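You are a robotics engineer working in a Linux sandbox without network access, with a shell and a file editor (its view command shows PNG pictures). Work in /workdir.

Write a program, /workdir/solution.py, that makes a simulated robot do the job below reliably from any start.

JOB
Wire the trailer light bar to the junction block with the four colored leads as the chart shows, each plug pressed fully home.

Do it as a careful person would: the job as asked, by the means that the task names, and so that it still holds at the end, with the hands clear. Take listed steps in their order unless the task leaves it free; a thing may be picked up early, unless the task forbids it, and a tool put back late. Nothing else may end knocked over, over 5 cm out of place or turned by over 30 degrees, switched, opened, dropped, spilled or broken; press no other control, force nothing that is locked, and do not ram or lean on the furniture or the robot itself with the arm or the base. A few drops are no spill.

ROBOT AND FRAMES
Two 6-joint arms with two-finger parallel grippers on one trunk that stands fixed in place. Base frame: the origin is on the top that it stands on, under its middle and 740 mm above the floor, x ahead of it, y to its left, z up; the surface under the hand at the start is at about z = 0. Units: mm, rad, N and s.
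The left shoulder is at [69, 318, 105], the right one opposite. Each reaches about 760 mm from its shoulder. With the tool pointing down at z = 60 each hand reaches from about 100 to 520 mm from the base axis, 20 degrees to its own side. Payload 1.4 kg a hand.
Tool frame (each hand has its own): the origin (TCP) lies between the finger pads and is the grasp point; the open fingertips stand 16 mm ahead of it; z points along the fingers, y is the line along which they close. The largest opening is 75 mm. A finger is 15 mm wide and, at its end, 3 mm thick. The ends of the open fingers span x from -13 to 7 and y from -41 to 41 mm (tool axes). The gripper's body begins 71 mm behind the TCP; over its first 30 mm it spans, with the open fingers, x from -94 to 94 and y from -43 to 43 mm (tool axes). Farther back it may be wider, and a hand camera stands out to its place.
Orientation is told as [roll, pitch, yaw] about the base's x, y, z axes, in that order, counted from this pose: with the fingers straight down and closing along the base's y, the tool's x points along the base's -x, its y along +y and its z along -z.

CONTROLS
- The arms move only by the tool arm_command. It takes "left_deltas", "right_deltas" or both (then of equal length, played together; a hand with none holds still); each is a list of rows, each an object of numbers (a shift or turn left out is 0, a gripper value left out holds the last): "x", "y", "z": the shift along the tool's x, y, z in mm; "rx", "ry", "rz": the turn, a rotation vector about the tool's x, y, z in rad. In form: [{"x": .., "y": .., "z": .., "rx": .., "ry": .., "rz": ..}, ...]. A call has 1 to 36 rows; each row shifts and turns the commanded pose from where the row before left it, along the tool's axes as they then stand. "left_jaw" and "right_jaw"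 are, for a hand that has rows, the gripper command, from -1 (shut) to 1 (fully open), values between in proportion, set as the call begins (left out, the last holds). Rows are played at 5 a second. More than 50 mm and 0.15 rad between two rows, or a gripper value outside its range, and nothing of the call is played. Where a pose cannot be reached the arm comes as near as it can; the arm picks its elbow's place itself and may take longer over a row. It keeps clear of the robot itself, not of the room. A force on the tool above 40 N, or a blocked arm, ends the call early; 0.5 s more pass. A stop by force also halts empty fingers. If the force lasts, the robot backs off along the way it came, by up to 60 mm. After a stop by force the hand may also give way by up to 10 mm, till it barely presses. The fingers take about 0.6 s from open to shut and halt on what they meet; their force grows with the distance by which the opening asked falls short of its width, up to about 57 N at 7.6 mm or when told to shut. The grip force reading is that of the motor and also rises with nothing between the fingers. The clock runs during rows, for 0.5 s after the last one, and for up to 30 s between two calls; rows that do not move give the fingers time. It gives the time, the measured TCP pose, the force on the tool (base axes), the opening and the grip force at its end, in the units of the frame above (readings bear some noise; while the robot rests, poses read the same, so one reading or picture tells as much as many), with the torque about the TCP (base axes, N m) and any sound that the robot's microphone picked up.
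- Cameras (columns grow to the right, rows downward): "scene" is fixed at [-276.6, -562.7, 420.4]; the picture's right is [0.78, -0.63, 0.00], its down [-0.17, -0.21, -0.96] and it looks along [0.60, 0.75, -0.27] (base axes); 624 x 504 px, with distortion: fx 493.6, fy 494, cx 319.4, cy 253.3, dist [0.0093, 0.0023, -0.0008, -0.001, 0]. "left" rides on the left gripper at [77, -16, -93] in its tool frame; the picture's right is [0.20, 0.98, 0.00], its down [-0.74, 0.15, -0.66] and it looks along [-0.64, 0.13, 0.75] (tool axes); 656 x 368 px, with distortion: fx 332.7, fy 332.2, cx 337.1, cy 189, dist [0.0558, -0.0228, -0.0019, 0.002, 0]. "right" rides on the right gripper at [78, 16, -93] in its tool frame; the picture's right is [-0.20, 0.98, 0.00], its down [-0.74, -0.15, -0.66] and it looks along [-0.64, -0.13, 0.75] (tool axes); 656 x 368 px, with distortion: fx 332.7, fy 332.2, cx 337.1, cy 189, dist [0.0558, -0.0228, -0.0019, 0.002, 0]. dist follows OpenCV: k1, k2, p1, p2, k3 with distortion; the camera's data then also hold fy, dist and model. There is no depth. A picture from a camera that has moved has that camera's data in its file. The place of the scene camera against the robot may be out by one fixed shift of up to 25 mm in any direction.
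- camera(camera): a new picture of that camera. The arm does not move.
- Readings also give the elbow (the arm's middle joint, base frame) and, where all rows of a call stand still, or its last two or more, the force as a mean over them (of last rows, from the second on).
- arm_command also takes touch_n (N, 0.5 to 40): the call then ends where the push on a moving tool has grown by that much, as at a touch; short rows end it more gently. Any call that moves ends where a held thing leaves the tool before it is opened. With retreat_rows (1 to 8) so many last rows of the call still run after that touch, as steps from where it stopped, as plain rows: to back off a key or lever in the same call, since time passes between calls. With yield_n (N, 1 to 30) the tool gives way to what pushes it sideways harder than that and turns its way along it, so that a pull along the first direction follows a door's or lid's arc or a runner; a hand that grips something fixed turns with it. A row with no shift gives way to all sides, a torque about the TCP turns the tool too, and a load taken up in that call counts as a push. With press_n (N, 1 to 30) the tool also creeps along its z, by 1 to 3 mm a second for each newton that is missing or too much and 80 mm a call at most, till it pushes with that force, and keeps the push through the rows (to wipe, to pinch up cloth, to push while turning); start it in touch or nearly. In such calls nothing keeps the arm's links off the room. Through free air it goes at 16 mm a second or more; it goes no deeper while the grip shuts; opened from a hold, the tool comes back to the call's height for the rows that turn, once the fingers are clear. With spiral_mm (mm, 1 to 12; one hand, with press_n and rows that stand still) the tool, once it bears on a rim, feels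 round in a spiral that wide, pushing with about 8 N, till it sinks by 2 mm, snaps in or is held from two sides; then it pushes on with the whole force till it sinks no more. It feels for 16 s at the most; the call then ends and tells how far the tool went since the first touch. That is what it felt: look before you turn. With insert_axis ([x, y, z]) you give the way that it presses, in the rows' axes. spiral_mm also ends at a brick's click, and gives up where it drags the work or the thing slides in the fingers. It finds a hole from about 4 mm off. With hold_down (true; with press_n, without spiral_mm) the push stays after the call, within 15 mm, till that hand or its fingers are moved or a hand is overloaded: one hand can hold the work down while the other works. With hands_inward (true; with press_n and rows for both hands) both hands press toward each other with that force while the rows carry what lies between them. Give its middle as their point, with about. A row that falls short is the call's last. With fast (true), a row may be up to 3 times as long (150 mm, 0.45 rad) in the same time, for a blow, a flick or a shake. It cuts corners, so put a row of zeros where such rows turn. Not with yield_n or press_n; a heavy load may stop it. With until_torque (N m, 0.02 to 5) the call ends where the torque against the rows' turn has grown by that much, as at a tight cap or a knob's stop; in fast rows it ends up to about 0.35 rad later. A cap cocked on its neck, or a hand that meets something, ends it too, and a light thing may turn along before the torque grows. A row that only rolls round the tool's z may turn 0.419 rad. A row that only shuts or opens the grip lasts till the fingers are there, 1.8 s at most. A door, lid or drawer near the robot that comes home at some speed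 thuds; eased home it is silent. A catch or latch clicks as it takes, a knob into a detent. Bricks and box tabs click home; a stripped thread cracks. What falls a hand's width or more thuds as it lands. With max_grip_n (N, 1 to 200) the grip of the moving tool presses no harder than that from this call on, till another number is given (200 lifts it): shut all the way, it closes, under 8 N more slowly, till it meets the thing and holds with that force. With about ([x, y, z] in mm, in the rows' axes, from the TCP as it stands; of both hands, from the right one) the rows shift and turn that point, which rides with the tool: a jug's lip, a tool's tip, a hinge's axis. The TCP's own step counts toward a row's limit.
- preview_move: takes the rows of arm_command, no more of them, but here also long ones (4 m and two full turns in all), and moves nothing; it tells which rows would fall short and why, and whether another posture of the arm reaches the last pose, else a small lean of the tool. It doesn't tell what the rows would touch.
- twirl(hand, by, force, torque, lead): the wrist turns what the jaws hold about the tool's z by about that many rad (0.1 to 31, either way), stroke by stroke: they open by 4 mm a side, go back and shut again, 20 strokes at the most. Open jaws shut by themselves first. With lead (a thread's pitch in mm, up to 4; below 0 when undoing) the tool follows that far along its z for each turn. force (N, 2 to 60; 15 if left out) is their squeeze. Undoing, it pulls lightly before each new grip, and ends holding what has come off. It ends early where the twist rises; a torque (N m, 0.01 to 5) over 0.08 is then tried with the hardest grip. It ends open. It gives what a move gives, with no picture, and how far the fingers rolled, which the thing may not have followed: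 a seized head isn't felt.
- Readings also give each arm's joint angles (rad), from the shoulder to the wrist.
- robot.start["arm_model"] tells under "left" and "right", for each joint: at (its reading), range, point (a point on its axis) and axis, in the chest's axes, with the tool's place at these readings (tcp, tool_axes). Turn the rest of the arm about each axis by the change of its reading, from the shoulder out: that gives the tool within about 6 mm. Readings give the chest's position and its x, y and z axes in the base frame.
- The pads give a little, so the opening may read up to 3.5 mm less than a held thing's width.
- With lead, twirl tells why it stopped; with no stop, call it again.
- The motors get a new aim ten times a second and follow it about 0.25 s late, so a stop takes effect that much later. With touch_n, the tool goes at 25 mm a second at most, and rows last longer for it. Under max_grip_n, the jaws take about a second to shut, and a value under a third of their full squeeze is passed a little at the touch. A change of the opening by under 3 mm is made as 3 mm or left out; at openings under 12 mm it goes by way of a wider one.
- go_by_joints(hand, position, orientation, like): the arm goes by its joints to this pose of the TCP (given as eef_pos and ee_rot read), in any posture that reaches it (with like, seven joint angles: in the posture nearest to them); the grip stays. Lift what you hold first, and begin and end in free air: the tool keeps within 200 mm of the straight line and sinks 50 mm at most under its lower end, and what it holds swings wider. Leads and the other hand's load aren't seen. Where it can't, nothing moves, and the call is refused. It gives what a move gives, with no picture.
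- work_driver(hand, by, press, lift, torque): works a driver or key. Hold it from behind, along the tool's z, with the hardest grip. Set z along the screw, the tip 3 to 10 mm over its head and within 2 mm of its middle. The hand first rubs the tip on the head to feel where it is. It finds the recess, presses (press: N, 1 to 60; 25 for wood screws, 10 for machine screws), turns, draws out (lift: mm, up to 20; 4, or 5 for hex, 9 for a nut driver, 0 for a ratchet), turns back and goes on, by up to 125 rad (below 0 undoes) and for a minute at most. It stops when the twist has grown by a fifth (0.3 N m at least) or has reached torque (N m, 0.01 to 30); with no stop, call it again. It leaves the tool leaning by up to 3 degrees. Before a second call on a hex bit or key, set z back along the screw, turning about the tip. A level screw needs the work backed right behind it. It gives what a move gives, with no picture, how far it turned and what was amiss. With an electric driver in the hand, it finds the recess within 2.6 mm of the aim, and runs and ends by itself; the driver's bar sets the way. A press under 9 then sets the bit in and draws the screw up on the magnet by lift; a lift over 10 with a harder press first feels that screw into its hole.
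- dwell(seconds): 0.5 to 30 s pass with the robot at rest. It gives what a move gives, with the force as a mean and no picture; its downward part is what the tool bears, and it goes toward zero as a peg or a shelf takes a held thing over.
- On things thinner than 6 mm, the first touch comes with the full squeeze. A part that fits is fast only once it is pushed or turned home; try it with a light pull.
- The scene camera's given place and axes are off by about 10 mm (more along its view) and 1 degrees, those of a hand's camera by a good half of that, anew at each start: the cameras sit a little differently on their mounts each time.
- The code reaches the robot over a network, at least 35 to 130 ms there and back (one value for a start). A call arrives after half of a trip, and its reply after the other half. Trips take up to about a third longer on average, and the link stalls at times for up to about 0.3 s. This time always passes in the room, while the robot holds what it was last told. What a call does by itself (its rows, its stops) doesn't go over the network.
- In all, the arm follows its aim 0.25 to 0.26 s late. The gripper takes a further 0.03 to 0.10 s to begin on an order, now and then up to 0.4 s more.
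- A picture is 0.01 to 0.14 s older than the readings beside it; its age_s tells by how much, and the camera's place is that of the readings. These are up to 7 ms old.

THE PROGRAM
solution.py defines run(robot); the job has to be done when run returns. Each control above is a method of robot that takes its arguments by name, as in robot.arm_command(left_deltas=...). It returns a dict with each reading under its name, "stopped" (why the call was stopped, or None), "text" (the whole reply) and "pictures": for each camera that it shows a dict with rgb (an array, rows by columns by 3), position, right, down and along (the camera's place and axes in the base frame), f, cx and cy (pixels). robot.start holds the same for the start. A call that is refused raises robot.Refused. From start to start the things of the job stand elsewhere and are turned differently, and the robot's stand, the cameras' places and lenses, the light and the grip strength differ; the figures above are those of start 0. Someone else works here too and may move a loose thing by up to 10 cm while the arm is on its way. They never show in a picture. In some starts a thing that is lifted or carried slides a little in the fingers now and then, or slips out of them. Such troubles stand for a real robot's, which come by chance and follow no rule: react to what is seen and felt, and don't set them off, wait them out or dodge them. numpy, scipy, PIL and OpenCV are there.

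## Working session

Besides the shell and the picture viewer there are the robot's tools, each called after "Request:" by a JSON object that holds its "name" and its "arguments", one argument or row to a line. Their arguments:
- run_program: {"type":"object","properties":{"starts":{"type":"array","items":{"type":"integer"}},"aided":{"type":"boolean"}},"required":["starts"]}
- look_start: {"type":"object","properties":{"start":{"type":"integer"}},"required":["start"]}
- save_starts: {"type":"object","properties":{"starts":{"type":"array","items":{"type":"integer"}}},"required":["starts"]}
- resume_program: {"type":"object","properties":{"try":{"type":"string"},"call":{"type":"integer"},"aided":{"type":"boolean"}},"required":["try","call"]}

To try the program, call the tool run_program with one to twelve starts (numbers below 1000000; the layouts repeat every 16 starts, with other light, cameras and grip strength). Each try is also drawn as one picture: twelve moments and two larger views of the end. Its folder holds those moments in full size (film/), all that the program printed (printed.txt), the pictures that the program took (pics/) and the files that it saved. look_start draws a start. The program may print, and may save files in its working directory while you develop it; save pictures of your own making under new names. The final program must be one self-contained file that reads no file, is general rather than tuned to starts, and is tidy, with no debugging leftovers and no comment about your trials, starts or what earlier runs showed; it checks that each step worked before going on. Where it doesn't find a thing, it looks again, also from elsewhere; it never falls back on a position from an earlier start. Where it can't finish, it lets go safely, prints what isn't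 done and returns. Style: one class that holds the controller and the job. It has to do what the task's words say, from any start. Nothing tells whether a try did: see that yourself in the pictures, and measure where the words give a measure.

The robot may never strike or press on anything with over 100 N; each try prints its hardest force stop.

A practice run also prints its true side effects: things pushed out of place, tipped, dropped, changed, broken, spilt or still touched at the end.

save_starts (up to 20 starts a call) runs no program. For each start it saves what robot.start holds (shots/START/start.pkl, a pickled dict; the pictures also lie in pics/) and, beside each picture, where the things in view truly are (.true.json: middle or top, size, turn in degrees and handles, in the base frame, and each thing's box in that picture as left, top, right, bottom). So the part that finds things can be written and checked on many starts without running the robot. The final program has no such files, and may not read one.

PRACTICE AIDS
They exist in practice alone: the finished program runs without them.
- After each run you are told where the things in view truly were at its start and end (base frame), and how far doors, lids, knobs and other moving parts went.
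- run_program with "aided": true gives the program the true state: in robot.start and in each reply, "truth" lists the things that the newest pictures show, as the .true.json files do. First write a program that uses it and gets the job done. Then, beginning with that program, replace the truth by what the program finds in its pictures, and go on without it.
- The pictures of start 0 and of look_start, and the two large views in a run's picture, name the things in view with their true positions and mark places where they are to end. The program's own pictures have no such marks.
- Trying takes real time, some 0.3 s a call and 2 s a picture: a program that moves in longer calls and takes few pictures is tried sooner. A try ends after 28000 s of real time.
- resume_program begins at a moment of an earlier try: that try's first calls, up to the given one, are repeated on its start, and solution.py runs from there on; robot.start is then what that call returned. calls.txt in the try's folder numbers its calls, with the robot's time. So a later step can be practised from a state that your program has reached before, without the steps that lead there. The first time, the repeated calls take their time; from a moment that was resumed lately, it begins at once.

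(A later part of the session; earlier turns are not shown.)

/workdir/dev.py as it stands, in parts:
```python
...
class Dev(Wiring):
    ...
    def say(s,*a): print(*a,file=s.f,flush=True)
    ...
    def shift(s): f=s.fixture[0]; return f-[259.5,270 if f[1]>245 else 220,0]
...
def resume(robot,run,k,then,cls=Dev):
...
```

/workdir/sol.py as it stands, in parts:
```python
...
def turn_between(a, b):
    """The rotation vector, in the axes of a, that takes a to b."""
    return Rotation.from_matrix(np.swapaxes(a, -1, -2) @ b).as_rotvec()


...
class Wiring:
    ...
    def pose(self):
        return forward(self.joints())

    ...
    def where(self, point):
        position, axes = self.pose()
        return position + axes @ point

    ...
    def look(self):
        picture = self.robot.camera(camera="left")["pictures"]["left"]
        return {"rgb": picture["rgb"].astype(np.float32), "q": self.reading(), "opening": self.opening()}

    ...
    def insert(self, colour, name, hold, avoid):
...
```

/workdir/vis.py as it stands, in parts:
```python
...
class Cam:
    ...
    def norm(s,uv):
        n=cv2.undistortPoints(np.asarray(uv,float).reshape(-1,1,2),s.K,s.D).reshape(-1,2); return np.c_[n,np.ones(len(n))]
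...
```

Request:
{"name": "run_program", "arguments": {
  "starts": [38,39,40,41,42,43,45,46,47],
  "aided": true
}}

```text
start 38: the program ran to its end; ended at 1019 s after 551 calls; force stops 0; side effects: none; picture: runs/046_start38/film.png
truly, at the start (base frame, mm): white lamp lead middle [257.0, -48.0, 3.0]; white bullet plug middle [218.0, 80.0, 7.0], turned -174.0 degrees; brown lamp lead middle [176.0, 601.0, 3.0]; brown bullet plug middle [173.0, 468.0, 7.0], turned 159.0 degrees; brown bullet plug middle [214.0, 474.0, 7.0], turned 50.0 degrees; yellow lamp lead middle [303.0, 593.0, 3.0]; yellow bullet plug middle [267.0, 465.0, 7.0], turned 120.0 degrees; yellow bullet plug middle [309.0, 460.0, 7.0], turned 147.0 degrees; green lamp lead middle [259.0, -77.0, 4.0]; green bullet plug middle [252.0, 56.0, 7.0], turned -95.0 degrees; green bullet plug middle [296.0, 51.0, 7.0], turned -129.0 degrees
truly, at the end (base frame, mm): white lamp lead middle [318.0, 215.0, 89.0]; white bullet plug middle [416.0, 220.0, 54.0], turned -50.0 degrees; white bullet plug middle [258.0, 339.0, 54.0], turned -30.0 degrees; brown lamp lead middle [348.0, 370.0, 63.0]; brown bullet plug middle [258.0, 293.0, 54.0], turned -139.0 degrees; brown bullet plug middle [416.0, 320.0, 54.0], turned -129.0 degrees; yellow lamp lead middle [307.0, 382.0, 52.0]; yellow bullet plug middle [258.0, 247.0, 54.0], turned -149.0 degrees; yellow bullet plug middle [416.0, 420.0, 54.0], turned -113.0 degrees; green lamp lead middle [340.0, 138.0, 83.0]; green bullet plug middle [258.0, 201.0, 54.0], turned 88.0 degrees; green bullet plug middle [416.0, 120.0, 54.0], turned -66.0 degrees

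start 39: the program ran to its end; ended at 585 s after 352 calls; force stops 0; side effects: none; picture: runs/046_start39/film.png
truly, at the start (base frame, mm): white lamp lead middle [171.0, -7.0, 3.0]; white bullet plug middle [173.0, 126.0, 7.0], turned 152.0 degrees; white bullet plug middle [214.0, 119.0, 7.0], turned 21.0 degrees; brown lamp lead middle [144.0, 557.0, 3.0]; brown bullet plug middle [152.0, 425.0, 7.0], turned 37.0 degrees; yellow lamp lead middle [210.0, 555.0, 3.0]; yellow bullet plug middle [196.0, 424.0, 7.0], turned 130.0 degrees; yellow bullet plug middle [238.0, 426.0, 7.0], turned 156.0 degrees; green lamp lead middle [312.0, -43.0, 3.0]; green bullet plug middle [277.0, 82.0, 7.0], turned 123.0 degrees; green bullet plug middle [318.0, 92.0, 7.0], turned 81.0 degrees
truly, at the end (base frame, mm): white lamp lead middle [352.0, 208.0, 86.0]; white bullet plug middle [416.0, 220.0, 54.0], turned -56.0 degrees; white bullet plug middle [258.0, 339.0, 54.0], turned 150.0 degrees; brown lamp lead middle [345.0, 367.0, 64.0]; brown bullet plug middle [258.0, 293.0, 54.0], turned -130.0 degrees; brown bullet plug middle [416.0, 320.0, 54.0], turned -35.0 degrees; yellow lamp lead middle [324.0, 358.0, 57.0]; yellow bullet plug middle [416.0, 420.0, 54.0], turned -109.0 degrees; yellow bullet plug middle [258.0, 247.0, 54.0], turned -145.0 degrees; green lamp lead middle [341.0, 111.0, 71.0]; green bullet plug middle [258.0, 201.0, 55.0], turned -66.0 degrees; green bullet plug middle [416.0, 120.0, 54.0], turned -72.0 degrees

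start 40: the program ran to its end; ended at 709 s after 413 calls; force stops 0; side effects: none; picture: runs/046_start40/film.png
truly, at the start (base frame, mm): white lamp lead middle [188.0, 39.0, 4.0]; white bullet plug middle [115.0, 152.0, 7.0], turned 55.0 degrees; white bullet plug middle [155.0, 165.0, 7.0], turned 42.0 degrees; brown lamp lead middle [226.0, 568.0, 3.0]; brown bullet plug middle [171.0, 448.0, 7.0], turned 135.0 degrees; brown bullet plug middle [211.0, 436.0, 7.0], turned 27.0 degrees; yellow lamp lead middle [321.0, 575.0, 3.0]; yellow bullet plug middle [268.0, 461.0, 7.0], turned 53.0 degrees; yellow bullet plug middle [305.0, 440.0, 7.0], turned 96.0 degrees; green lamp lead middle [255.0, 24.0, 3.0]; green bullet plug middle [292.0, 152.0, 7.0], turned 40.0 degrees; green bullet plug middle [329.0, 134.0, 7.0], turned 144.0 degrees
truly, at the end (base frame, mm): white lamp lead middle [326.0, 220.0, 78.0]; white bullet plug middle [258.0, 339.0, 54.0], turned 54.0 degrees; white bullet plug middle [416.0, 220.0, 54.0], turned -55.0 degrees; brown lamp lead middle [374.0, 331.0, 73.0]; brown bullet plug middle [258.0, 293.0, 54.0], turned -134.0 degrees; brown bullet plug middle [417.0, 320.0, 56.0], turned -33.0 degrees; yellow lamp lead middle [298.0, 385.0, 62.0]; yellow bullet plug middle [258.0, 248.0, 55.0], turned -145.0 degrees; yellow bullet plug middle [416.0, 420.0, 55.0], turned -106.0 degrees; green lamp lead middle [322.0, 82.0, 82.0]; green bullet plug middle [258.0, 200.0, 55.0], turned -65.0 degrees; green bullet plug middle [416.0, 120.0, 55.0], turned -66.0 degrees

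start 41: the program ran to its end; ended at 761 s after 427 calls; force stops 0; side effects: none; picture: runs/046_start41/film.png
truly, at the start (base frame, mm): white lamp lead middle [168.0, -25.0, 5.0]; white bullet plug middle [95.0, 92.0, 7.0], turned -163.0 degrees; white bullet plug middle [134.0, 95.0, 7.0], turned -137.0 degrees; brown lamp lead middle [224.0, 547.0, 3.0]; brown bullet plug middle [186.0, 417.0, 7.0], turned 73.0 degrees; brown bullet plug middle [214.0, 420.0, 7.0], turned -138.0 degrees; yellow lamp lead middle [271.0, 528.0, 3.0]; yellow bullet plug middle [290.0, 391.0, 7.0], turned -173.0 degrees; yellow bullet plug middle [327.0, 416.0, 7.0], turned -169.0 degrees; green lamp lead middle [193.0, -48.0, 3.0]; green bullet plug middle [218.0, 86.0, 7.0], turned 130.0 degrees; green bullet plug middle [259.0, 64.0, 7.0], turned -162.0 degrees; light bar chart middle [586.0, 347.0, 133.0], turned -92.0 degrees
truly, at the end (base frame, mm): white lamp lead middle [378.0, 101.0, 60.0]; white bullet plug middle [345.0, 175.0, 35.0], turned 80.0 degrees; white bullet plug middle [416.0, 170.0, 54.0], turned -145.0 degrees; brown lamp lead middle [373.0, 318.0, 77.0]; brown bullet plug middle [416.0, 270.0, 54.0], turned -125.0 degrees; brown bullet plug middle [258.0, 243.0, 54.0], turned -169.0 degrees; yellow lamp lead middle [315.0, 327.0, 60.0]; yellow bullet plug middle [258.0, 197.0, 54.0], turned 121.0 degrees; yellow bullet plug middle [416.0, 370.0, 54.0], turned -104.0 degrees; green lamp lead middle [328.0, 50.0, 65.0]; green bullet plug middle [416.0, 70.0, 54.0], turned -66.0 degrees; green bullet plug middle [258.0, 151.0, 54.0], turned -155.0 degrees; light bar chart middle [586.0, 347.0, 133.0], turned -92.0 degrees
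Not done: the white plug is not in socket 1.

start 42: the program ran to its end; ended at 562 s after 338 calls; force stops 0; side effects: none; picture: runs/046_start42/film.png
truly, at the start (base frame, mm): white lamp lead middle [71.0, -76.0, 3.0]; white bullet plug middle [136.0, 40.0, 7.0], turned 123.0 degrees; white bullet plug middle [169.0, 13.0, 7.0], turned -8.0 degrees; brown bullet plug middle [151.0, 410.0, 7.0], turned 140.0 degrees; brown bullet plug middle [192.0, 402.0, 7.0], turned 32.0 degrees; yellow lamp lead middle [325.0, 502.0, 3.0]; yellow bullet plug middle [297.0, 393.0, 7.0], turned -15.0 degrees; yellow bullet plug middle [331.0, 369.0, 7.0], turned 120.0 degrees; green lamp lead middle [311.0, -78.0, 3.0]; green bullet plug middle [284.0, 52.0, 7.0], turned 165.0 degrees; green bullet plug middle [326.0, 54.0, 7.0], turned 34.0 degrees; light bar chart middle [554.0, 221.0, 133.0], turned -89.0 degrees
truly, at the end (base frame, mm): white lamp lead middle [328.0, 162.0, 118.0]; white bullet plug middle [416.0, 170.0, 54.0], turned -56.0 degrees; white bullet plug middle [258.0, 289.0, 54.0], turned -135.0 degrees; brown lamp lead middle [345.0, 314.0, 67.0]; brown bullet plug middle [258.0, 243.0, 54.0], turned -135.0 degrees; brown bullet plug middle [416.0, 270.0, 54.0], turned -36.0 degrees; yellow lamp lead middle [326.0, 313.0, 56.0]; yellow bullet plug middle [416.0, 370.0, 55.0], turned -109.0 degrees; yellow bullet plug middle [258.0, 197.0, 54.0], turned -135.0 degrees; green lamp lead middle [315.0, 110.0, 130.0]; green bullet plug middle [258.0, 151.0, 54.0], turned -66.0 degrees; green bullet plug middle [416.0, 70.0, 54.0], turned -66.0 degrees; light bar chart middle [554.0, 221.0, 133.0], turned -89.0 degrees

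start 43: the program ran to its end; ended at 576 s after 359 calls; force stops 0; side effects: none; picture: runs/046_start43/film.png
truly, at the start (base frame, mm): white lamp lead middle [133.0, -25.0, 3.0]; white bullet plug middle [142.0, 107.0, 7.0], turned 149.0 degrees; white bullet plug middle [183.0, 98.0, 7.0], turned 18.0 degrees; brown lamp lead middle [167.0, 485.0, 3.0]; brown bullet plug middle [117.0, 362.0, 7.0], turned -79.0 degrees; brown bullet plug middle [158.0, 352.0, 7.0], turned 40.0 degrees; yellow lamp lead middle [245.0, 547.0, 3.0]; yellow bullet plug middle [258.0, 414.0, 7.0], turned 71.0 degrees; yellow bullet plug middle [298.0, 426.0, 7.0], turned -168.0 degrees; green lamp lead middle [311.0, -58.0, 3.0]; green bullet plug middle [295.0, 58.0, 7.0], turned 173.0 degrees
truly, at the end (base frame, mm): white lamp lead middle [328.0, 210.0, 104.0]; white bullet plug middle [416.0, 220.0, 54.0], turned -56.0 degrees; white bullet plug middle [258.0, 339.0, 54.0], turned -121.0 degrees; brown lamp lead middle [364.0, 349.0, 76.0]; brown bullet plug middle [258.0, 293.0, 54.0], turned -130.0 degrees; brown bullet plug middle [416.0, 320.0, 54.0], turned -20.0 degrees; yellow lamp lead middle [305.0, 387.0, 66.0]; yellow bullet plug middle [258.0, 247.0, 54.0], turned -140.0 degrees; yellow bullet plug middle [416.0, 420.0, 54.0], turned -109.0 degrees; green lamp lead middle [312.0, 143.0, 101.0]; green bullet plug middle [258.0, 201.0, 54.0], turned -66.0 degrees

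start 45: the program ran to its end; ended at 661 s after 384 calls; force stops 0; side effects: none; picture: runs/046_start45/film.png
truly, at the start (base frame, mm): white lamp lead middle [150.0, -72.0, 3.0]; white bullet plug middle [182.0, 56.0, 7.0], turned 139.0 degrees; white bullet plug middle [221.0, 40.0, 7.0], turned 8.0 degrees; brown lamp lead middle [161.0, 597.0, 3.0]; brown bullet plug middle [210.0, 474.0, 7.0], turned 55.0 degrees; yellow lamp lead middle [308.0, 584.0, 3.0]; yellow bullet plug middle [290.0, 458.0, 7.0], turned 85.0 degrees; yellow bullet plug middle [332.0, 451.0, 7.0], turned 130.0 degrees; green lamp lead middle [321.0, -13.0, 3.0]; green bullet plug middle [297.0, 106.0, 7.0], turned 160.0 degrees; green bullet plug middle [336.0, 122.0, 7.0], turned 59.0 degrees
truly, at the end (base frame, mm): white lamp lead middle [351.0, 208.0, 85.0]; white bullet plug middle [416.0, 220.0, 54.0], turned -54.0 degrees; white bullet plug middle [258.0, 339.0, 54.0], turned -42.0 degrees; brown lamp lead middle [377.0, 338.0, 72.0]; brown bullet plug middle [258.0, 293.0, 54.0], turned -134.0 degrees; brown bullet plug middle [417.0, 319.0, 55.0], turned -41.0 degrees; yellow lamp lead middle [304.0, 385.0, 58.0]; yellow bullet plug middle [258.0, 247.0, 54.0], turned -139.0 degrees; yellow bullet plug middle [416.0, 420.0, 54.0], turned -108.0 degrees; green lamp lead middle [316.0, 143.0, 58.0]; green bullet plug middle [415.0, 121.0, 55.0], turned -72.0 degrees; green bullet plug middle [258.0, 201.0, 54.0], turned -64.0 degrees

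start 46: the program ran to its end; ended at 707 s after 419 calls; force stops 0; side effects: none; picture: runs/046_start46/film.png
truly, at the start (base frame, mm): white lamp lead middle [131.0, -27.0, 3.0]; brown lamp lead middle [80.0, 524.0, 3.0]; brown bullet plug middle [140.0, 406.0, 7.0], turned -173.0 degrees; brown bullet plug middle [174.0, 430.0, 7.0], turned 79.0 degrees; yellow lamp lead middle [255.0, 521.0, 3.0]; yellow bullet plug middle [259.0, 389.0, 7.0], turned 138.0 degrees; yellow bullet plug middle [301.0, 397.0, 7.0], turned 165.0 degrees; green lamp lead middle [298.0, -58.0, 3.0]; green bullet plug middle [230.0, 56.0, 7.0], turned -176.0 degrees; green bullet plug middle [269.0, 71.0, 7.0], turned 53.0 degrees; light bar chart middle [592.0, 188.0, 133.0], turned -91.0 degrees
truly, at the end (base frame, mm): white lamp lead middle [323.0, 161.0, 112.0]; white bullet plug middle [416.0, 170.0, 54.0], turned -55.0 degrees; white bullet plug middle [258.0, 289.0, 54.0], turned -139.0 degrees; brown lamp lead middle [372.0, 296.0, 78.0]; brown bullet plug middle [259.0, 244.0, 55.0], turned -134.0 degrees; brown bullet plug middle [416.0, 270.0, 54.0], turned -35.0 degrees; yellow lamp lead middle [305.0, 334.0, 64.0]; yellow bullet plug middle [258.0, 197.0, 54.0], turned -144.0 degrees; yellow bullet plug middle [416.0, 370.0, 54.0], turned -103.0 degrees; green lamp lead middle [310.0, 108.0, 115.0]; green bullet plug middle [258.0, 151.0, 54.0], turned -64.0 degrees; green bullet plug middle [416.0, 70.0, 54.0], turned -71.0 degrees; light bar chart middle [592.0, 188.0, 133.0], turned -91.0 degrees

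start 47: the program ran to its end; ended at 612 s after 368 calls; force stops 0; side effects: none; picture: runs/046_start47/film.png
truly, at the start (base frame, mm): white lamp lead middle [174.0, 0.0, 3.0]; white bullet plug middle [86.0, 99.0, 7.0], turned -165.0 degrees; white bullet plug middle [121.0, 122.0, 7.0], turned 64.0 degrees; brown lamp lead middle [116.0, 546.0, 3.0]; brown bullet plug middle [65.0, 424.0, 7.0], turned 137.0 degrees; brown bullet plug middle [106.0, 414.0, 7.0], turned 29.0 degrees; yellow lamp lead middle [330.0, 602.0, 3.0]; yellow bullet plug middle [252.0, 495.0, 7.0], turned 100.0 degrees; yellow bullet plug middle [289.0, 476.0, 7.0], turned 127.0 degrees; green lamp lead middle [301.0, -68.0, 3.0]
truly, at the end (base frame, mm): white lamp lead middle [318.0, 228.0, 113.0]; white bullet plug middle [416.0, 220.0, 54.0], turned -56.0 degrees; white bullet plug middle [258.0, 339.0, 54.0], turned -120.0 degrees; brown lamp lead middle [348.0, 365.0, 74.0]; brown bullet plug middle [258.0, 293.0, 54.0], turned -135.0 degrees; brown bullet plug middle [416.0, 320.0, 54.0], turned -35.0 degrees; yellow lamp lead middle [344.0, 370.0, 82.0]; yellow bullet plug middle [258.0, 247.0, 55.0], turned -145.0 degrees; yellow bullet plug middle [416.0, 420.0, 54.0], turned -109.0 degrees; green lamp lead middle [379.0, 175.0, 100.0]; green bullet plug middle [416.0, 120.0, 54.0], turned -71.0 degrees; green bullet plug middle [258.0, 201.0, 54.0], turned -155.0 degrees
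```

```bash
cd /workdir && python sm.py 38 39 40 41 42 43 45 46 47 | grep -v -E "^#[0-9]+ \w+ \w+: v[0-9]+ pick\([^)]*\)( sq[0-9]+>[0-9.]+)? piv OK$|^real|^#[0-9]+ :"
```

```text
== 046_start38
#3 yellow 3: v13 pick(34,120 242d a79) [stop:left] !slipped out
#10 brown TAIL: v28 pick(-52,104 191d a90) q1 laid[-100 140 9] 180
#12 brown TAIL: v31 pick(-96,139 180d a61) [stop:left] !slipped out on the way [stop:left]
#14 brown TAIL: v35 pick(-41,114 195d a61) !does not sit well in the fingers [stop:left]
#16 brown TAIL: v39 pick(-47,115 166d a79) q2 [reach] [reach] !the hand did not get down to the brown plug
#17 brown TAIL: v44 pick(-49,116 167d a90) !is out of reach
#18 brown TAIL: v47 pick(-48,113 167d a107) q3 [stop:left] !the arm was stopped on its way
#21 brown TAIL: v51 pick(-34,123 159d a70) q1 laid[-60 180 9] 140
#23 brown TAIL: v54 pick(-63,173 149d a70) !the hand did not get down to the brown plug
#30 white GROUND: v69 pick(-86,-172 154d a90) q3 laid[-120 -120 9] 120
#32 white GROUND: v72 pick(-103,-139 341d a79) [reach] [reach] !the hand did not get down to the white plug
#33 white GROUND: v75 pick(-90,-142 118d a61) sq8>13.4 !does not sit well in the fingers laid[-100 -60 9] 100
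#39 white 1: v86 pick(-51,-125 84d a61) piv [reach] OK
RESULT 7 7 1:w54/1 2:b54/1 3:y54/0 4:g54/1 GROUND:w54/1 LEFT:y54/0 RIGHT:g54/0 t 935.7
RESULT 8 8 1:w54/1 2:b54/1 3:y54/0 4:g54/1 GROUND:w54/1 LEFT:y54/0 RIGHT:g54/0 TAIL:b54/0 t 1014.0
== 046_start39
#21 white 1: v49 pick(-46,-106 169d a90) q3 laid[-100 -120 9] 160
RESULT 8 8 1:w54/0 2:b54/0 3:y54/0 4:g55/1 GROUND:w54/0 LEFT:y54/0 RIGHT:g54/1 TAIL:b54/0 t 579.3
== 046_start40
#9 brown TAIL: v25 pick(-66,97 197d a90) q1 !slipped out on the way
#11 brown TAIL: v28 pick(-61,98 195d a116) q3 laid[-100 140 9] 220
#13 brown TAIL: v31 pick(-96,136 179d a61) sq8>13.6 !a lead caught on the way laid[-140 180 9] 140
#16 brown TAIL: v35 pick(-111,163 167d a61) sq8>13.6 !a lead caught on the way laid[-160 200 9] 140
RESULT 8 8 1:w54/0 2:b54/0 3:y55/2 4:g55/2 GROUND:w54/0 LEFT:y55/1 RIGHT:g55/0 TAIL:b56/5 t 703.0
== 046_start41
#18 white GROUND: v46 pick(-148,-174 167d a116) q3 laid[-160 -120 9] 160
#23 white 1: !none found
RESULT 7 7 2:b54/0 3:y54/1 4:g54/0 GROUND:w54/0 LEFT:y54/0 RIGHT:g54/0 TAIL:b54/0 t 601.1
#25 white 1: !none found
RESULT 7 7 2:b54/0 3:y54/1 4:g54/0 GROUND:w54/0 LEFT:y54/0 RIGHT:g54/0 TAIL:b54/0 t 686.8
#27 white 1: !none found
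RESULT 7 7 2:b54/0 3:y54/1 4:g54/0 GROUND:w54/0 LEFT:y54/0 RIGHT:g54/0 TAIL:b54/0 t 757.7
== 046_start42
RESULT 8 8 1:w54/0 2:b54/0 3:y54/1 4:g54/0 GROUND:w54/0 LEFT:y55/1 RIGHT:g54/0 TAIL:b54/0 t 558.9
== 046_start43
#15 green 4: v37 pick(42,-170 163d a90) sq8>14.1 !does not sit well in the fingers laid[ -20 -180 9] 200
RESULT 8 8 1:w54/0 2:b54/0 3:y54/1 4:g54/1 GROUND:w54/0 LEFT:y54/0 RIGHT:g54/0 TAIL:b54/0 t 570.3
== 046_start45
#9 brown TAIL: v25 pick(-63,98 191d a90) q1 laid[-100 140 9] 180
#17 green 4: v40 pick(58,-140 142d a90) q3 !the hand did not get down to the green plug
#24 white 1: v56 pick(43,-200 196d a90) !slipped out
RESULT 8 8 1:w54/0 2:b54/0 3:y54/1 4:g54/0 GROUND:w54/0 LEFT:y54/0 RIGHT:g55/3 TAIL:b55/4 t 655.2
== 046_start46
#9 brown TAIL: v25 pick(-97,115 183d a61) !the hand did not get down to the brown plug
#10 brown TAIL: v28 pick(-97,115 183d a70) [reach] [reach] [reach] !the hand did not get down to the brown plug
#11 brown TAIL: v31 pick(-97,114 182d a90) q1 laid[-100 180 9] 180
#25 white 1: v58 pick(-39,-116 165d a79) !the hand did not get down to the white plug
#26 white 1: v61 pick(-41,-114 166d a90) q3 laid[-100 -120 9] 160
RESULT 8 8 1:w54/0 2:b55/2 3:y54/0 4:g54/0 GROUND:w54/0 LEFT:y54/1 RIGHT:g54/0 TAIL:b54/0 t 703.5
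== 046_start47
#15 green 4: v37 pick(81,-196 101d a79) q3 laid[ -20 -160 9] 180
RESULT 8 8 1:w54/0 2:b54/0 3:y55/1 4:g54/0 GROUND:w54/0 LEFT:y54/0 RIGHT:g54/0 TAIL:b54/0 t 605.6
```

```bash
cd /workdir && cat t23.py; python t23.py runs/046_start40 runs/046_start45 runs/046_start46; grep -n -A22 "INSERT brown TAIL" runs/046_start40/log.txt | cut -c1-220
```

```text
import sys,glob,pickle,re,numpy as np
from sol import SOCKETS
for run in sys.argv[1:]:
    d=pickle.load(open(run+'/views.pkl','rb')); V=d['views']; H={}
    dep=re.findall(r"PRESS True(.*?)depth (\S+)\n(?:.*\n){1,3}DONE \w+ (\w+)",open(run+'/log.txt').read()); dep={n:(x,'snap' in s) for s,x,n in dep}
    for i,v in enumerate(V):
        if v['fixture'] is None: continue
        y0=270 if v['fixture'][0][1]>245 else 220
        for t in v['truth']:
            if 'plug' in t['name']:
                c=np.array(t['centre'])-[258,y0,0]
                for k in v['seated']:
                    if np.hypot(*(c[:2]-SOCKETS[k]))<5 and 45<c[2]<66:
                        s=f"{c[2]:.0f}/{t.get('tilt')}"; L=H.setdefault(k,[])
                        if not L or L[-1][1]!=s: L.append((i,s))
    for k,L in H.items():
        if any(s[:2]!='54' for i,s in L): print(run[-11:],k,dep.get(k),' '.join(f'{i}:{s}' for i,s in L)[:150])
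046_start40 LEFT ('-10.0', True) 13:54/1 35:55/2 39:55/1
046_start40 3 ('-10.2', True) 19:54/0 25:54/1 35:55/3 38:55/2
046_start40 TAIL ('-13.5', True) 45:56/5
046_start40 RIGHT ('-10.0', True) 51:55/2 55:55/1 67:55/0
046_start40 4 ('-9.7', True) 57:55/2 61:55/1 67:55/2
046_start45 RIGHT ('-23.8', True) 40:54/0 60:55/3 64:55/2 65:55/3
046_start45 TAIL ('-22.5', True) 54:55/4
046_start46 2 ('-9.7', True) 25:55/2
337:INSERT brown TAIL
338-   . 5 travel<insert t 436.9 p [243.9 396.  162.4] lag [  9.  13. -23.  15.   7.   4.] F [-2.7, -1.1, -1.3] o 12.9 51.8 
339-   . 5 travel<insert t 438.6 p [332.8 376.2 165.6] lag [  4.  11. -10. -10.   5.   7.] F [-3.2, -0.6, -1.9] o 12.9 52.1 
340-   . 4 travel<insert t 440.1 p [403.5 328.3 165.6] lag [  7.   2.   2. -18.   9.   5.] F [-4.2, 0.6, -3.7] o 12.9 51.9 
341-   . 4 travel<insert t 441.4 p [419.1 308.5 102.4] lag [ -4. -11.   6.  -6.   4.  -7.] F [2.4, 0.6, 0.9] o 12.9 51.9 
342-  LOOK 44 insert
343-  HOLD 44 [ 1.9 -0.2 44.8] 16 edge 0.6 c [-4.1 -0.2 24.2] tilt 1 truth [-2.4  1.8 22.1] 0
344-  RING (array([0.8, 0.2, 0. ]), 20)
345-   . 4 probe<probe t 443.0 p [425.7 308.3  93. ] lag [ 1. 11.  8. -9. -5.  4.] F [1.0, 0.6, -0.4] o 12.9 52.1 
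346-   . 4 probe<probe t 444.4 p [426.5 308.3  87.5] lag [  6.  13.  15. -12.   5.  -4.] F [1.7, 0.0, 5.2] o 12.9 51.6 
347-  PROBE h -1.4 off -1.7 0.4 F 5.2
348-   . 2 rise<insert t 445.3 p [425.  308.8  94. ] lag [  6. -11. -12.   8.   4.  -2.] F [-0.5, -0.5, -1.6] o 12.9 51.8 
349-   . 4 probe<probe t 446.7 p [421.9 313.9  91.9] lag [ -2. -13.  15.  -8. -10.  -5.] F [2.4, 1.0, -0.1] o 12.9 52.5 
350-   . 5 probe<probe t 448.2 p [420.7 312.7  85.6] lag [  5.   1.  18. -17. -12.   6.] F [2.5, 0.2, 2.7] o 12.9 51.8 
351-  PROBE h -2.2 off -1.1 0.5 F 2.7
352-   . 8 push<press t 450.4 p [419.2 313.3  78.3] lag [  2.  93.  70.  32. -18.  -3.] F [-0.9, -0.9, 20.6] o 12.9 51.6 
353-   . 3 push<press t 451.5 p [417.1 313.   72.6] lag [  1. 111.  88.  45. -23.  -2.] F [0.6, 0.3, 25.9] o 12.9 51.9 ['heard: snap']
354-   . 3 push<press t 452.7 p [416.1 313.1  71.8] lag [  2. 136. 106.  55. -28.   0.] F [0.8, 0.4, 30.7] o 12.9 51.9 
355-   . 1 grip<press t 454.0 p [416.  313.5  67.6] lag [  1. 129.  99.  64. -31.   0.] F [0.2, -0.4, 27.5] o 13.4 23.0 
356-   . 3 unload<press t 455.2 p [421.3 315.4  74.4] lag [ 2. 13.  8. 10. -6.  2.] F [-2.8, -0.2, 4.6] o 13.3 22.7 
357-  PRESS True heard: snap depth -13.5
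358-   . 1 grip<insert t 456.5 p [421.2 315.4  74.5] lag [ 2. 14.  8. 11. -6.  2.] F [-0.2, -0.4, 0.4] o 25.3 0.1 
359-   . 9 rise<insert t 458.9 p [420.6 316.  122.8] lag [  2.  -6. -16.  13.   0.   1.] F [-1.4, 0.4, -1.5] o 25.3 0.1 
```

```bash
cd /workdir && grep -n -A22 "INSERT brown TAIL" runs/046_start45/log.txt | cut -c1-220;  grep -n -A22 "INSERT green RIGHT" runs/046_start45/log.txt | cut -c1-220
```

```text
235:INSERT brown TAIL
236-   . 5 travel<insert t 295.5 p [242.9 391.3 164.1] lag [  7.  12. -15.   6.   9.   0.] F [-2.7, -0.5, -2.3] o 12.9 53.8 
237-   . 5 travel<insert t 297.1 p [323.5 378.8 165.1] lag [10.  9. -8. -6.  8.  3.] F [-3.0, -0.6, -2.4] o 12.9 54.2 
238-   . 5 travel<insert t 298.7 p [402.  320.  166.2] lag [ -0.  12.  -6. -17.   7.  -4.] F [0.0, 0.4, 0.1] o 12.9 54.3 
239-   . 4 travel<insert t 300.2 p [417.6 305.5 102.8] lag [ 4. 19.  3. -6.  8.  1.] F [-0.6, 2.0, 0.3] o 12.9 54.3 
240-  LOOK 33 insert
241-  HOLD 33 [ 2.7  0.1 43.5] 24 edge 0.69 c [-6.   0.1 23.9] tilt 0 truth [-4.3  1.8 23.1] 0
242-  RING (array([1. , 0.9, 0. ]), 27)
243-   . 5 probe<probe t 302.0 p [426.7 302.2  90. ] lag [ 3.  7. 13. -5.  0.  6.] F [-0.3, 0.4, 1.0] o 12.9 54.2 
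244-   . 4 probe<probe t 303.4 p [426.5 303.1  85.6] lag [ -3.  10.  21. -15. -12.   5.] F [2.0, 0.0, 4.6] o 12.9 54.2 
245-  PROBE h -0.2 off -2.6 0.8 F 4.6
246-   . 2 rise<insert t 304.5 p [426.5 303.7  92.5] lag [  1. -11.  -5.   6.  -4.   8.] F [1.8, -0.7, 0.0] o 12.9 53.9 
247-   . 4 probe<probe t 305.9 p [419.5 306.9  89.1] lag [-3.  9.  7. -5. -8. -5.] F [0.8, -0.5, 1.5] o 12.9 53.9 
248-   . 5 probe<probe t 307.5 p [420.  305.5  82.1] lag [  2.  14.  18. -15. -11.   9.] F [1.1, -0.2, 4.6] o 12.9 54.3 
249-  PROBE h -3.9 off -0.5 1.4 F 4.6
250-   . 8 push<press t 309.7 p [417.1 304.8  76.4] lag [ -1.  93.  78.  79. -65.   0.] F [0.3, 0.1, 20.1] o 12.9 53.7 
251-   . 3 push<press t 310.9 p [414.3 304.5  70.7] lag [ -1. 112.  99. 108. -86.   4.] F [1.1, -0.1, 24.4] o 12.9 54.1 
252-   . 3 push<press t 312.0 p [412.9 304.1  68. ] lag [  -1.  132.  118.  132. -103.    3.] F [0.2, 0.8, 29.9] o 12.9 54.3 ['heard: snap']
253-   . 3 push<press t 313.2 p [411.8 305.2  67.5] lag [ -12.  123.  133.  163. -101.  -17.] F [3.1, -0.2, 30.4] o 12.9 54.2 
254-   . 3 push<press t 314.4 p [413.4 306.1  68. ] lag [ -6. 135. 108. 111. -88.   3.] F [-1.2, 0.1, 28.6] o 12.9 54.0 
255-   . 3 push<press t 315.6 p [413.7 302.7  67.7] lag [   9.  134.  110.   91. -101.   17.] F [-0.6, 2.6, 30.3] o 12.9 53.6 
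256-   . 3 push<press t 316.8 p [411.8 302.1  66.7] lag [  10.  125.  130.  146. -105.   -6.] F [3.0, 2.1, 30.8] o 12.9 53.3 
257-   . 3 push<press t 318.0 p [412.4 304.2  67. ] lag [  -8.  136.  107.  141. -119.   -9.] F [-1.4, -0.6, 30.0] o 12.9 53.9 
295:INSERT green RIGHT
296-   . 4 travel<insert t 362.4 p [233.3 140.7 163.5] lag [  3.   4. -13.  10.   0.   4.] F [-1.5, 1.0, -1.8] o 12.9 53.5 
297-   . 4 travel<insert t 363.8 p [311.4 118.4 166.4] lag [ -3.   6.  -2.  -3. -11.   1.] F [-3.1, 2.4, -3.0] o 12.9 54.3 
298-   . 4 travel<insert t 365.4 p [401.4 117.8 163.3] lag [ -4.   9. -17.  -2.  -8.  -3.] F [0.6, -0.8, 0.3] o 12.9 54.0 
299-   . 4 travel<insert t 366.7 p [424.4 121.7 105.3] lag [ -7.  -8.  14.  -9. -11.  -4.] F [2.6, -2.0, 0.9] o 12.9 53.7 
300-  LOOK 39 insert
301-  HOLD 39 [ 1.7  0.1 44.6] 11 edge 0.58 c [-2.4  0.1 23.4] tilt 1 truth [-0.6 -1.2 25.3] 1
302-  RING (array([ 2.4, -2.1,  0. ]), 31)
303-   . 4 probe<probe t 368.4 p [418.9 117.   90.7] lag [  1. -13.   9.  -9.  -8.   2.] F [1.8, -0.7, -0.3] o 12.9 54.2 
304-   . 3 probe<probe t 369.6 p [419.4 118.6  90.5] lag [ -4.  -1.  22. -24.   8.  -7.] F [2.6, -1.8, 3.8] o 12.9 53.9 
305-  PROBE h 1.3 off 1.1 0.6 F 3.8
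306-   . 1 rise<insert t 370.4 p [417.6 119.   93.8] lag [ -6.  -2. -18.   7.   6.  -5.] F [-3.7, 2.0, -3.2] o 12.9 53.8 
307-   . 4 probe<probe t 371.8 p [425.5 120.7  93.6] lag [-6. 12.  4. -3. -8. -5.] F [-2.7, 0.7, 0.6] o 12.9 53.9 
308-   . 5 probe<probe t 373.3 p [425.8 121.5  86.3] lag [ -6.  11.  23. -22.   6.  -4.] F [1.4, -1.7, 5.6] o 12.9 54.2 
309-  PROBE h -4.6 off 0.3 0.5 F 5.6
310-   . 8 push<press t 375.5 p [424.5 121.2  79.9] lag [ -3. 101.  66.   3. -15.   1.] F [-0.3, 0.5, 20.1] o 12.9 54.1 ['heard: snap']
311-   . 3 push<press t 376.7 p [423.1 122.   75.7] lag [ -3. 128.  82.   5. -19.   1.] F [-1.8, 0.8, 25.5] o 12.9 54.3 
312-   . 1 grip<press t 378.1 p [423.5 122.9  65. ] lag [ -3. 107.  72.  18. -24.   3.] F [-0.3, -1.7, 21.1] o 13.3 19.3 
313-   . 3 unload<press t 379.3 p [424.9 121.4  67.2] lag [-2.  5.  1.  6. -1. -1.] F [2.8, -2.6, 2.4] o 13.3 18.9 
314-  PRESS True heard: snap depth -23.8
315-   . 1 grip<insert t 380.6 p [424.7 122.5  66.4] lag [ 0.  4. -1.  6. -1. -1.] F [1.7, -1.3, 0.5] o 24.4 0.0 
316-   . 11 rise<insert t 383.4 p [424.  122.7 128.7] lag [ -1.  16. -15.   9.  -1.   1.] F [-4.6, 2.6, -2.8] o 24.4 0.0 
317-DONE green RIGHT az 110 t 383.4
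```

```bash
cd /workdir && cat x6.py; grep SNAP runs/046_start40/log.txt | tail -18; grep SNAP runs/046_start45/log.txt | grep insert; head -c 1200 runs/046_start40/calls.txt; grep -n -A32 "INSERT brown TAIL" runs/046_start45/log.txt | tail -10| cut -c1-220
```

```text
import sol
from dev import *
class Z(Dev):
    def press(s,axes,ball,hole):
        r=super().press(axes,ball,hole); s.look(); p,R=s.pose(); T=sorted([t for t in s.truth if 'plug' in t['name']],key=lambda t:np.linalg.norm(np.array(t['centre'])+s.shift()-p))[0]
        s.say('  TELL',T['centre'],T['tilt'],T['foot_top_z']); return r
def go(w,colour,name,hold): w.insert(colour,name,hold,[])
SNAP 17 call 205 stand_up ['brown']
SNAP 18 call 209 lay_down ['brown']
SNAP 19 call 214 connect ['brown', 'TAIL']
SNAP 20 call 227 stand_up ['brown']
SNAP 21 call 237 insert ['brown', 'TAIL']
SNAP 22 call 254 connect ['green', 'RIGHT']
SNAP 23 call 266 stand_up ['green']
SNAP 24 call 274 insert ['green', 'RIGHT']
SNAP 25 call 296 connect ['green', '4']
SNAP 26 call 307 stand_up ['green']
SNAP 27 call 316 insert ['green', '4']
SNAP 28 call 331 connect ['white', 'GROUND']
SNAP 29 call 342 stand_up ['white']
SNAP 30 call 351 insert ['white', 'GROUND']
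SNAP 31 call 367 connect ['white', '1']
SNAP 32 call 378 stand_up ['white']
SNAP 33 call 387 insert ['white', '1']
SNAP 34 call 404 inspect []
SNAP 2 call 36 insert ['yellow', 'LEFT']
SNAP 5 call 76 insert ['yellow', '3']
SNAP 8 call 111 insert ['brown', '2']
SNAP 13 call 163 insert ['brown', 'TAIL']
SNAP 16 call 205 insert ['green', 'RIGHT']
SNAP 20 call 258 insert ['green', '4']
SNAP 23 call 294 insert ['white', 'GROUND']
SNAP 28 call 358 insert ['white', '1']
1 5.0 s arm_command
2 5.1 s camera
3 6.7 s arm_command
4 6.7 s camera
5 9.7 s arm_command
6 9.7 s camera
7 12.9 s arm_command
8 12.9 s camera
9 16.0 s arm_command
10 16.1 s camera
11 20.4 s arm_command
12 20.5 s camera
13 23.2 s arm_command
14 23.3 s camera
15 33.6 s arm_command
16 33.7 s camera
17 42.9 s arm_command
18 43.0 s camera
19 45.4 s arm_command
20 45.4 s camera
21 47.1 s arm_command
22 48.2 s arm_command
23 51.0 s arm_command
24 52.4 s arm_command
25 52.4 s camera
26 54.2 s arm_command
27 55.8 s arm_command
28 57.1 s arm_command
29 58.9 s arm_command
30 61.8 s arm_command
31 63.1 s arm_command
32 64.1 s arm_command
33 65.5 s arm_command
34 65.5 s camera
35 67.2 s arm_command
36 68.5 s arm_command
37 69.9 s arm_command
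38 71.2 s arm_command
39 71.3 s camera
40 72.8 s arm_command
41 74.0 s arm_command
42 74.9 s arm_command
43 76.0 s arm_command
44 77.4 s arm_command
45 79.5 s arm_command
46 80.7 s arm_command
47 82.0 s arm_command
48 83.3 s arm_command
49 84.6 s arm_command
50 87.0 s arm_command
51 90.7 s arm_command
52 90.7 s camera
53 97.0 s arm_command
54 97.1 s camera
55 98.7 s arm_command
56 98.7 s camera
57 99.9 s arm_command
58 101.0 s arm_command
59 103.6 s arm_com258-   . 1 grip<press t 319.3 p [411.4 302.5  57.5] lag [ -3. 109. 107. 142. -98.  -8.] F [3.6, 0.5, 26.5] o 12.9 22.0 
259-   . 3 unload<press t 320.5 p [417.2 302.7  64. ] lag [ -4.  12.   8.  12. -11.  -2.] F [-2.9, 1.2, 1.5] o 12.9 22.6 
260-  PRESS True heard: snap depth -22.5
261-   . 1 grip<insert t 322.3 p [417.6 302.9  63.7] lag [-2.  9. 10. 11. -9. -2.] F [-2.2, 0.5, 0.1] o 25.2 0.0 
262-   . 10 rise<insert t 324.9 p [417.3 302.3 121.3] lag [ -2. -11.  -9.   7.  -1.  -0.] F [-0.6, 0.4, -2.0] o 25.2 0.1 
263-DONE brown TAIL az 230 t 324.9
264-SNAP 14 call 185 connect ['green', 'RIGHT']
265-   . 10 travel<view_of t 327.6 p [351.2 139.5 175.7] lag [ -0. -12.  20. -12. -14.   5.] F [3.6, 0.3, 0.9] o 25.2 0.0 
266-  LOOK 34 view_of
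267-PICK green [  39. -167.    7.] 113 cost 0.9 angle 79 lean 9
```

```bash
cd /workdir && cat > x7.py <<'E'
import sol
from dev import *
class Z(Dev):
    watch=None
    def tell(s,tag=''):
        axes,ball,hole=s.watch; s.watch=None
        s.look(); p,R=s.pose(); T=sorted([t for t in s.truth if 'plug' in t['name']],key=lambda t:np.linalg.norm(np.array(t['centre'])+s.shift()-hole-[0,0,14]))[0]
        s.say('  TELL',tag,'ball',(s.where(ball)-hole).round(1),'rot',np.degrees(axes@turn_between(axes,R)).round(1),'truth',T['centre'],T['tilt'],T['foot_top_z'],{k:v for k,v in T.items() if k not in('name','centre','tilt','foot_top_z','box')} if tag else '')
        s.watch=axes,ball,hole
    def play(s,*a,**k):
        r=super().play(*a,**k)
        if s.watch is not None: s.tell()
        return r
    def press(s,axes,ball,hole):
        s.watch=axes,ball,hole; s.tell('start')
        return super().press(axes,ball,hole)
def go(w,colour,name,hold): w.insert(colour,name,hold,[])
E
cat > solution.py <<'E'
import sys; sys.path.insert(0,'/workdir')
from x7 import *
def run(robot): resume(robot,'046_start40',21,go,Z)
E
```

```text
(no output)
```

Request:
{"name": "resume_program", "arguments": {
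  "try": "046_start40",
  "call": 237,
  "aided": true
}}

```text
start 40: the program ran to its end; ended at 462 s after 26 calls; force stops 0; side effects: none; picture: runs/047_start40/film.png
truly, at the start (base frame, mm): white lamp lead middle [188.0, 39.0, 4.0]; white bullet plug middle [115.0, 152.0, 7.0], turned 55.0 degrees; white bullet plug middle [155.0, 165.0, 7.0], turned 42.0 degrees; brown lamp lead middle [226.0, 568.0, 3.0]; brown bullet plug middle [171.0, 448.0, 7.0], turned 135.0 degrees; brown bullet plug middle [211.0, 436.0, 7.0], turned 27.0 degrees; yellow lamp lead middle [321.0, 575.0, 3.0]; yellow bullet plug middle [268.0, 461.0, 7.0], turned 53.0 degrees; yellow bullet plug middle [305.0, 440.0, 7.0], turned 96.0 degrees; green lamp lead middle [255.0, 24.0, 3.0]; green bullet plug middle [292.0, 152.0, 7.0], turned 40.0 degrees; green bullet plug middle [329.0, 134.0, 7.0], turned 144.0 degrees
truly, at the end (base frame, mm): white lamp lead middle [188.0, 39.0, 4.0]; white bullet plug middle [115.0, 152.0, 7.0], turned 55.0 degrees; white bullet plug middle [155.0, 165.0, 7.0], turned 42.0 degrees; brown lamp lead middle [378.0, 313.0, 72.0]; brown bullet plug middle [258.0, 293.0, 54.0], turned -134.0 degrees; brown bullet plug middle [416.0, 320.0, 54.0], turned -35.0 degrees; yellow lamp lead middle [298.0, 385.0, 62.0]; yellow bullet plug middle [258.0, 248.0, 55.0], turned -145.0 degrees; yellow bullet plug middle [416.0, 420.0, 55.0], turned -106.0 degrees; green lamp lead middle [255.0, 24.0, 3.0]; green bullet plug middle [292.0, 152.0, 7.0], turned 40.0 degrees; green bullet plug middle [329.0, 134.0, 7.0], turned 144.0 degrees; light bar chart middle [603.0, 380.0, 133.0], turned -90.0 degrees; cylinder head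 leaflet middle [841.0, 270.0, 133.0], turned 90.0 degrees
```

```bash
cd /workdir && grep -v LOOK runs/047_start40/log.txt | cut -c1-330
```

```text
SNAP 0 call 237 insert ['brown', 'TAIL']
INSERT brown TAIL
   . 5 travel<insert t 436.8 p [244.5 395.9 162.3] lag [  4.   7. -18.  11.   4.   0.] F [-2.0, -0.6, -2.2] o 12.9 51.8 
   . 5 travel<insert t 438.3 p [331.3 376.  165.3] lag [  6.  11. -11. -15.   7.   4.] F [-2.7, 0.8, -0.7] o 12.9 52.1 
   . 4 travel<insert t 439.7 p [402.3 328.7 165.3] lag [  6.   8.  -8. -13.   4.   5.] F [-2.9, 0.5, -2.0] o 12.9 52.2 
   . 4 travel<insert t 441.0 p [419.1 309.4 101.6] lag [ -1. -15.   9.  -8.   4.  -7.] F [4.1, 0.6, 1.4] o 12.9 52.1 
  HOLD 0 [ 1.7 -0.2 44.7] 16 edge 0.6 c [-4.1 -0.2 24. ] tilt 1 truth [-2.3  1.8 23.3] 1
  RING (array([0.8, 0.7, 0. ]), 19)
   . 4 probe<probe t 442.7 p [425.  306.6  92.9] lag [  2.  10.  11. -13.  -8.   5.] F [0.4, -0.5, 2.2] o 12.9 52.3 
   . 4 probe<probe t 444.0 p [426.1 308.6  87.3] lag [ -3.  12.  18. -16.  -7.  -5.] F [1.1, -0.7, 4.1] o 12.9 51.6 
  PROBE h -1.5 off -1.2 0.2 F 4.1
   . 2 rise<insert t 445.0 p [425.7 309.3  94.2] lag [ -1. -11. -12.  11.  -7.  -6.] F [-0.5, -0.8, -2.1] o 12.9 52.0 
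   . 4 probe<probe t 446.3 p [421.5 314.   92.9] lag [ -2.   9.  17. -11.  -7.  -3.] F [0.0, 0.5, 0.4] o 12.9 52.1 
   . 6 probe<probe t 448.1 p [422.  312.3  86.7] lag [  5.  18.  27. -22.  -6.   7.] F [0.9, 1.0, 6.9] o 12.9 51.9 
  PROBE h -0.9 off -1.0 2.2 F 6.9
   . 2 rise<insert t 449.0 p [420.3 312.8  92.8] lag [  5.  -7. -20.  12.  -8.   6.] F [-0.6, 0.9, -1.9] o 12.9 52.3 
   . 3 probe<probe t 450.2 p [419.6 312.5  90.8] lag [ 4. 13.  6. -5. -8. -3.] F [1.2, 1.1, 0.2] o 12.9 52.0 
   . 5 probe<probe t 451.7 p [420.3 312.5  84.4] lag [  4.  15.  24. -23.  -6.   9.] F [1.1, 0.4, 5.4] o 12.9 51.6 
  PROBE h -3.3 off 0.0 0.4 F 5.4
  TELL start ball [ 0.3 -0.2 -0.8] rot [-0.1 -0.2 -0.1] truth [416.0, 320.0, 61.0] 1 [37.0, 85.0] {'size': [14.0, 14.0, 48.0], 'yaw': -35.0}
   . 8 push<press t 453.9 p [418.8 312.6  76.4] lag [  2.  86.  73.  31. -15.  -0.] F [1.1, -0.2, 20.3] o 12.9 51.6 ['heard: snap']
  TELL  ball [-1.9 -0.2 -8.9] rot [-0.2  0.7  0.1] truth [416.0, 320.0, 54.0] 1 [31.0, 78.0] 
   . 3 push<press t 455.1 p [416.4 311.9  71.5] lag [  1. 106.  91.  42. -20.   0.] F [0.3, -0.3, 25.3] o 12.9 51.8 
  TELL  ball [ -5.   -0.9 -13.9] rot [-0.3  1.7 -0. ] truth [416.0, 320.0, 54.0] 1 [31.0, 78.0] 
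   . 1 grip<press t 456.6 p [416.1 312.2  70.9] lag [  3. 105.  90.  42. -17.  -0.] F [-0.5, 0.0, 25.1] o 13.3 23.1 
  TELL  ball [ -5.3  -0.8 -14.5] rot [-0.4  1.8  0.1] truth [416.0, 320.0, 54.0] 0 [31.0, 78.0] 
   . 3 unload<press t 457.8 p [419.7 312.9  77. ] lag [ 0. 13.  6.  6. -3.  0.] F [-2.0, -0.5, 2.1] o 13.3 23.0 
  TELL  ball [-0.7  0.  -8.2] rot [-0.2  0.3  0.1] truth [416.0, 320.0, 54.0] 0 [31.0, 78.0] 
  PRESS True heard: snap depth -10.7
   . 1 grip<insert t 459.2 p [419.9 313.5  77.1] lag [ 2. 14.  6.  7. -3.  0.] F [-0.2, -0.1, 0.8] o 25.3 0.0 
  TELL  ball [-0.5  0.7 -8.2] rot [-0.2  0.3  0.2] truth [416.0, 320.0, 54.0] 0 [31.0, 78.0] 
   . 8 rise<insert t 461.5 p [420.4 314.4 125.7] lag [  2. -10.  -2.   3.  -1.   2.] F [-1.7, -0.3, -1.0] o 25.3 0.0 
  TELL  ball [ 0.1  1.6 40.4] rot [-0.1  0.2  0.2] truth [416.0, 320.0, 54.0] 0 [31.0, 78.0] 
DONE brown TAIL az 235 t 461.5
real time 44 calls 206 band [ 5.166  9.604 10.658  9.227  7.956  7.822]
```

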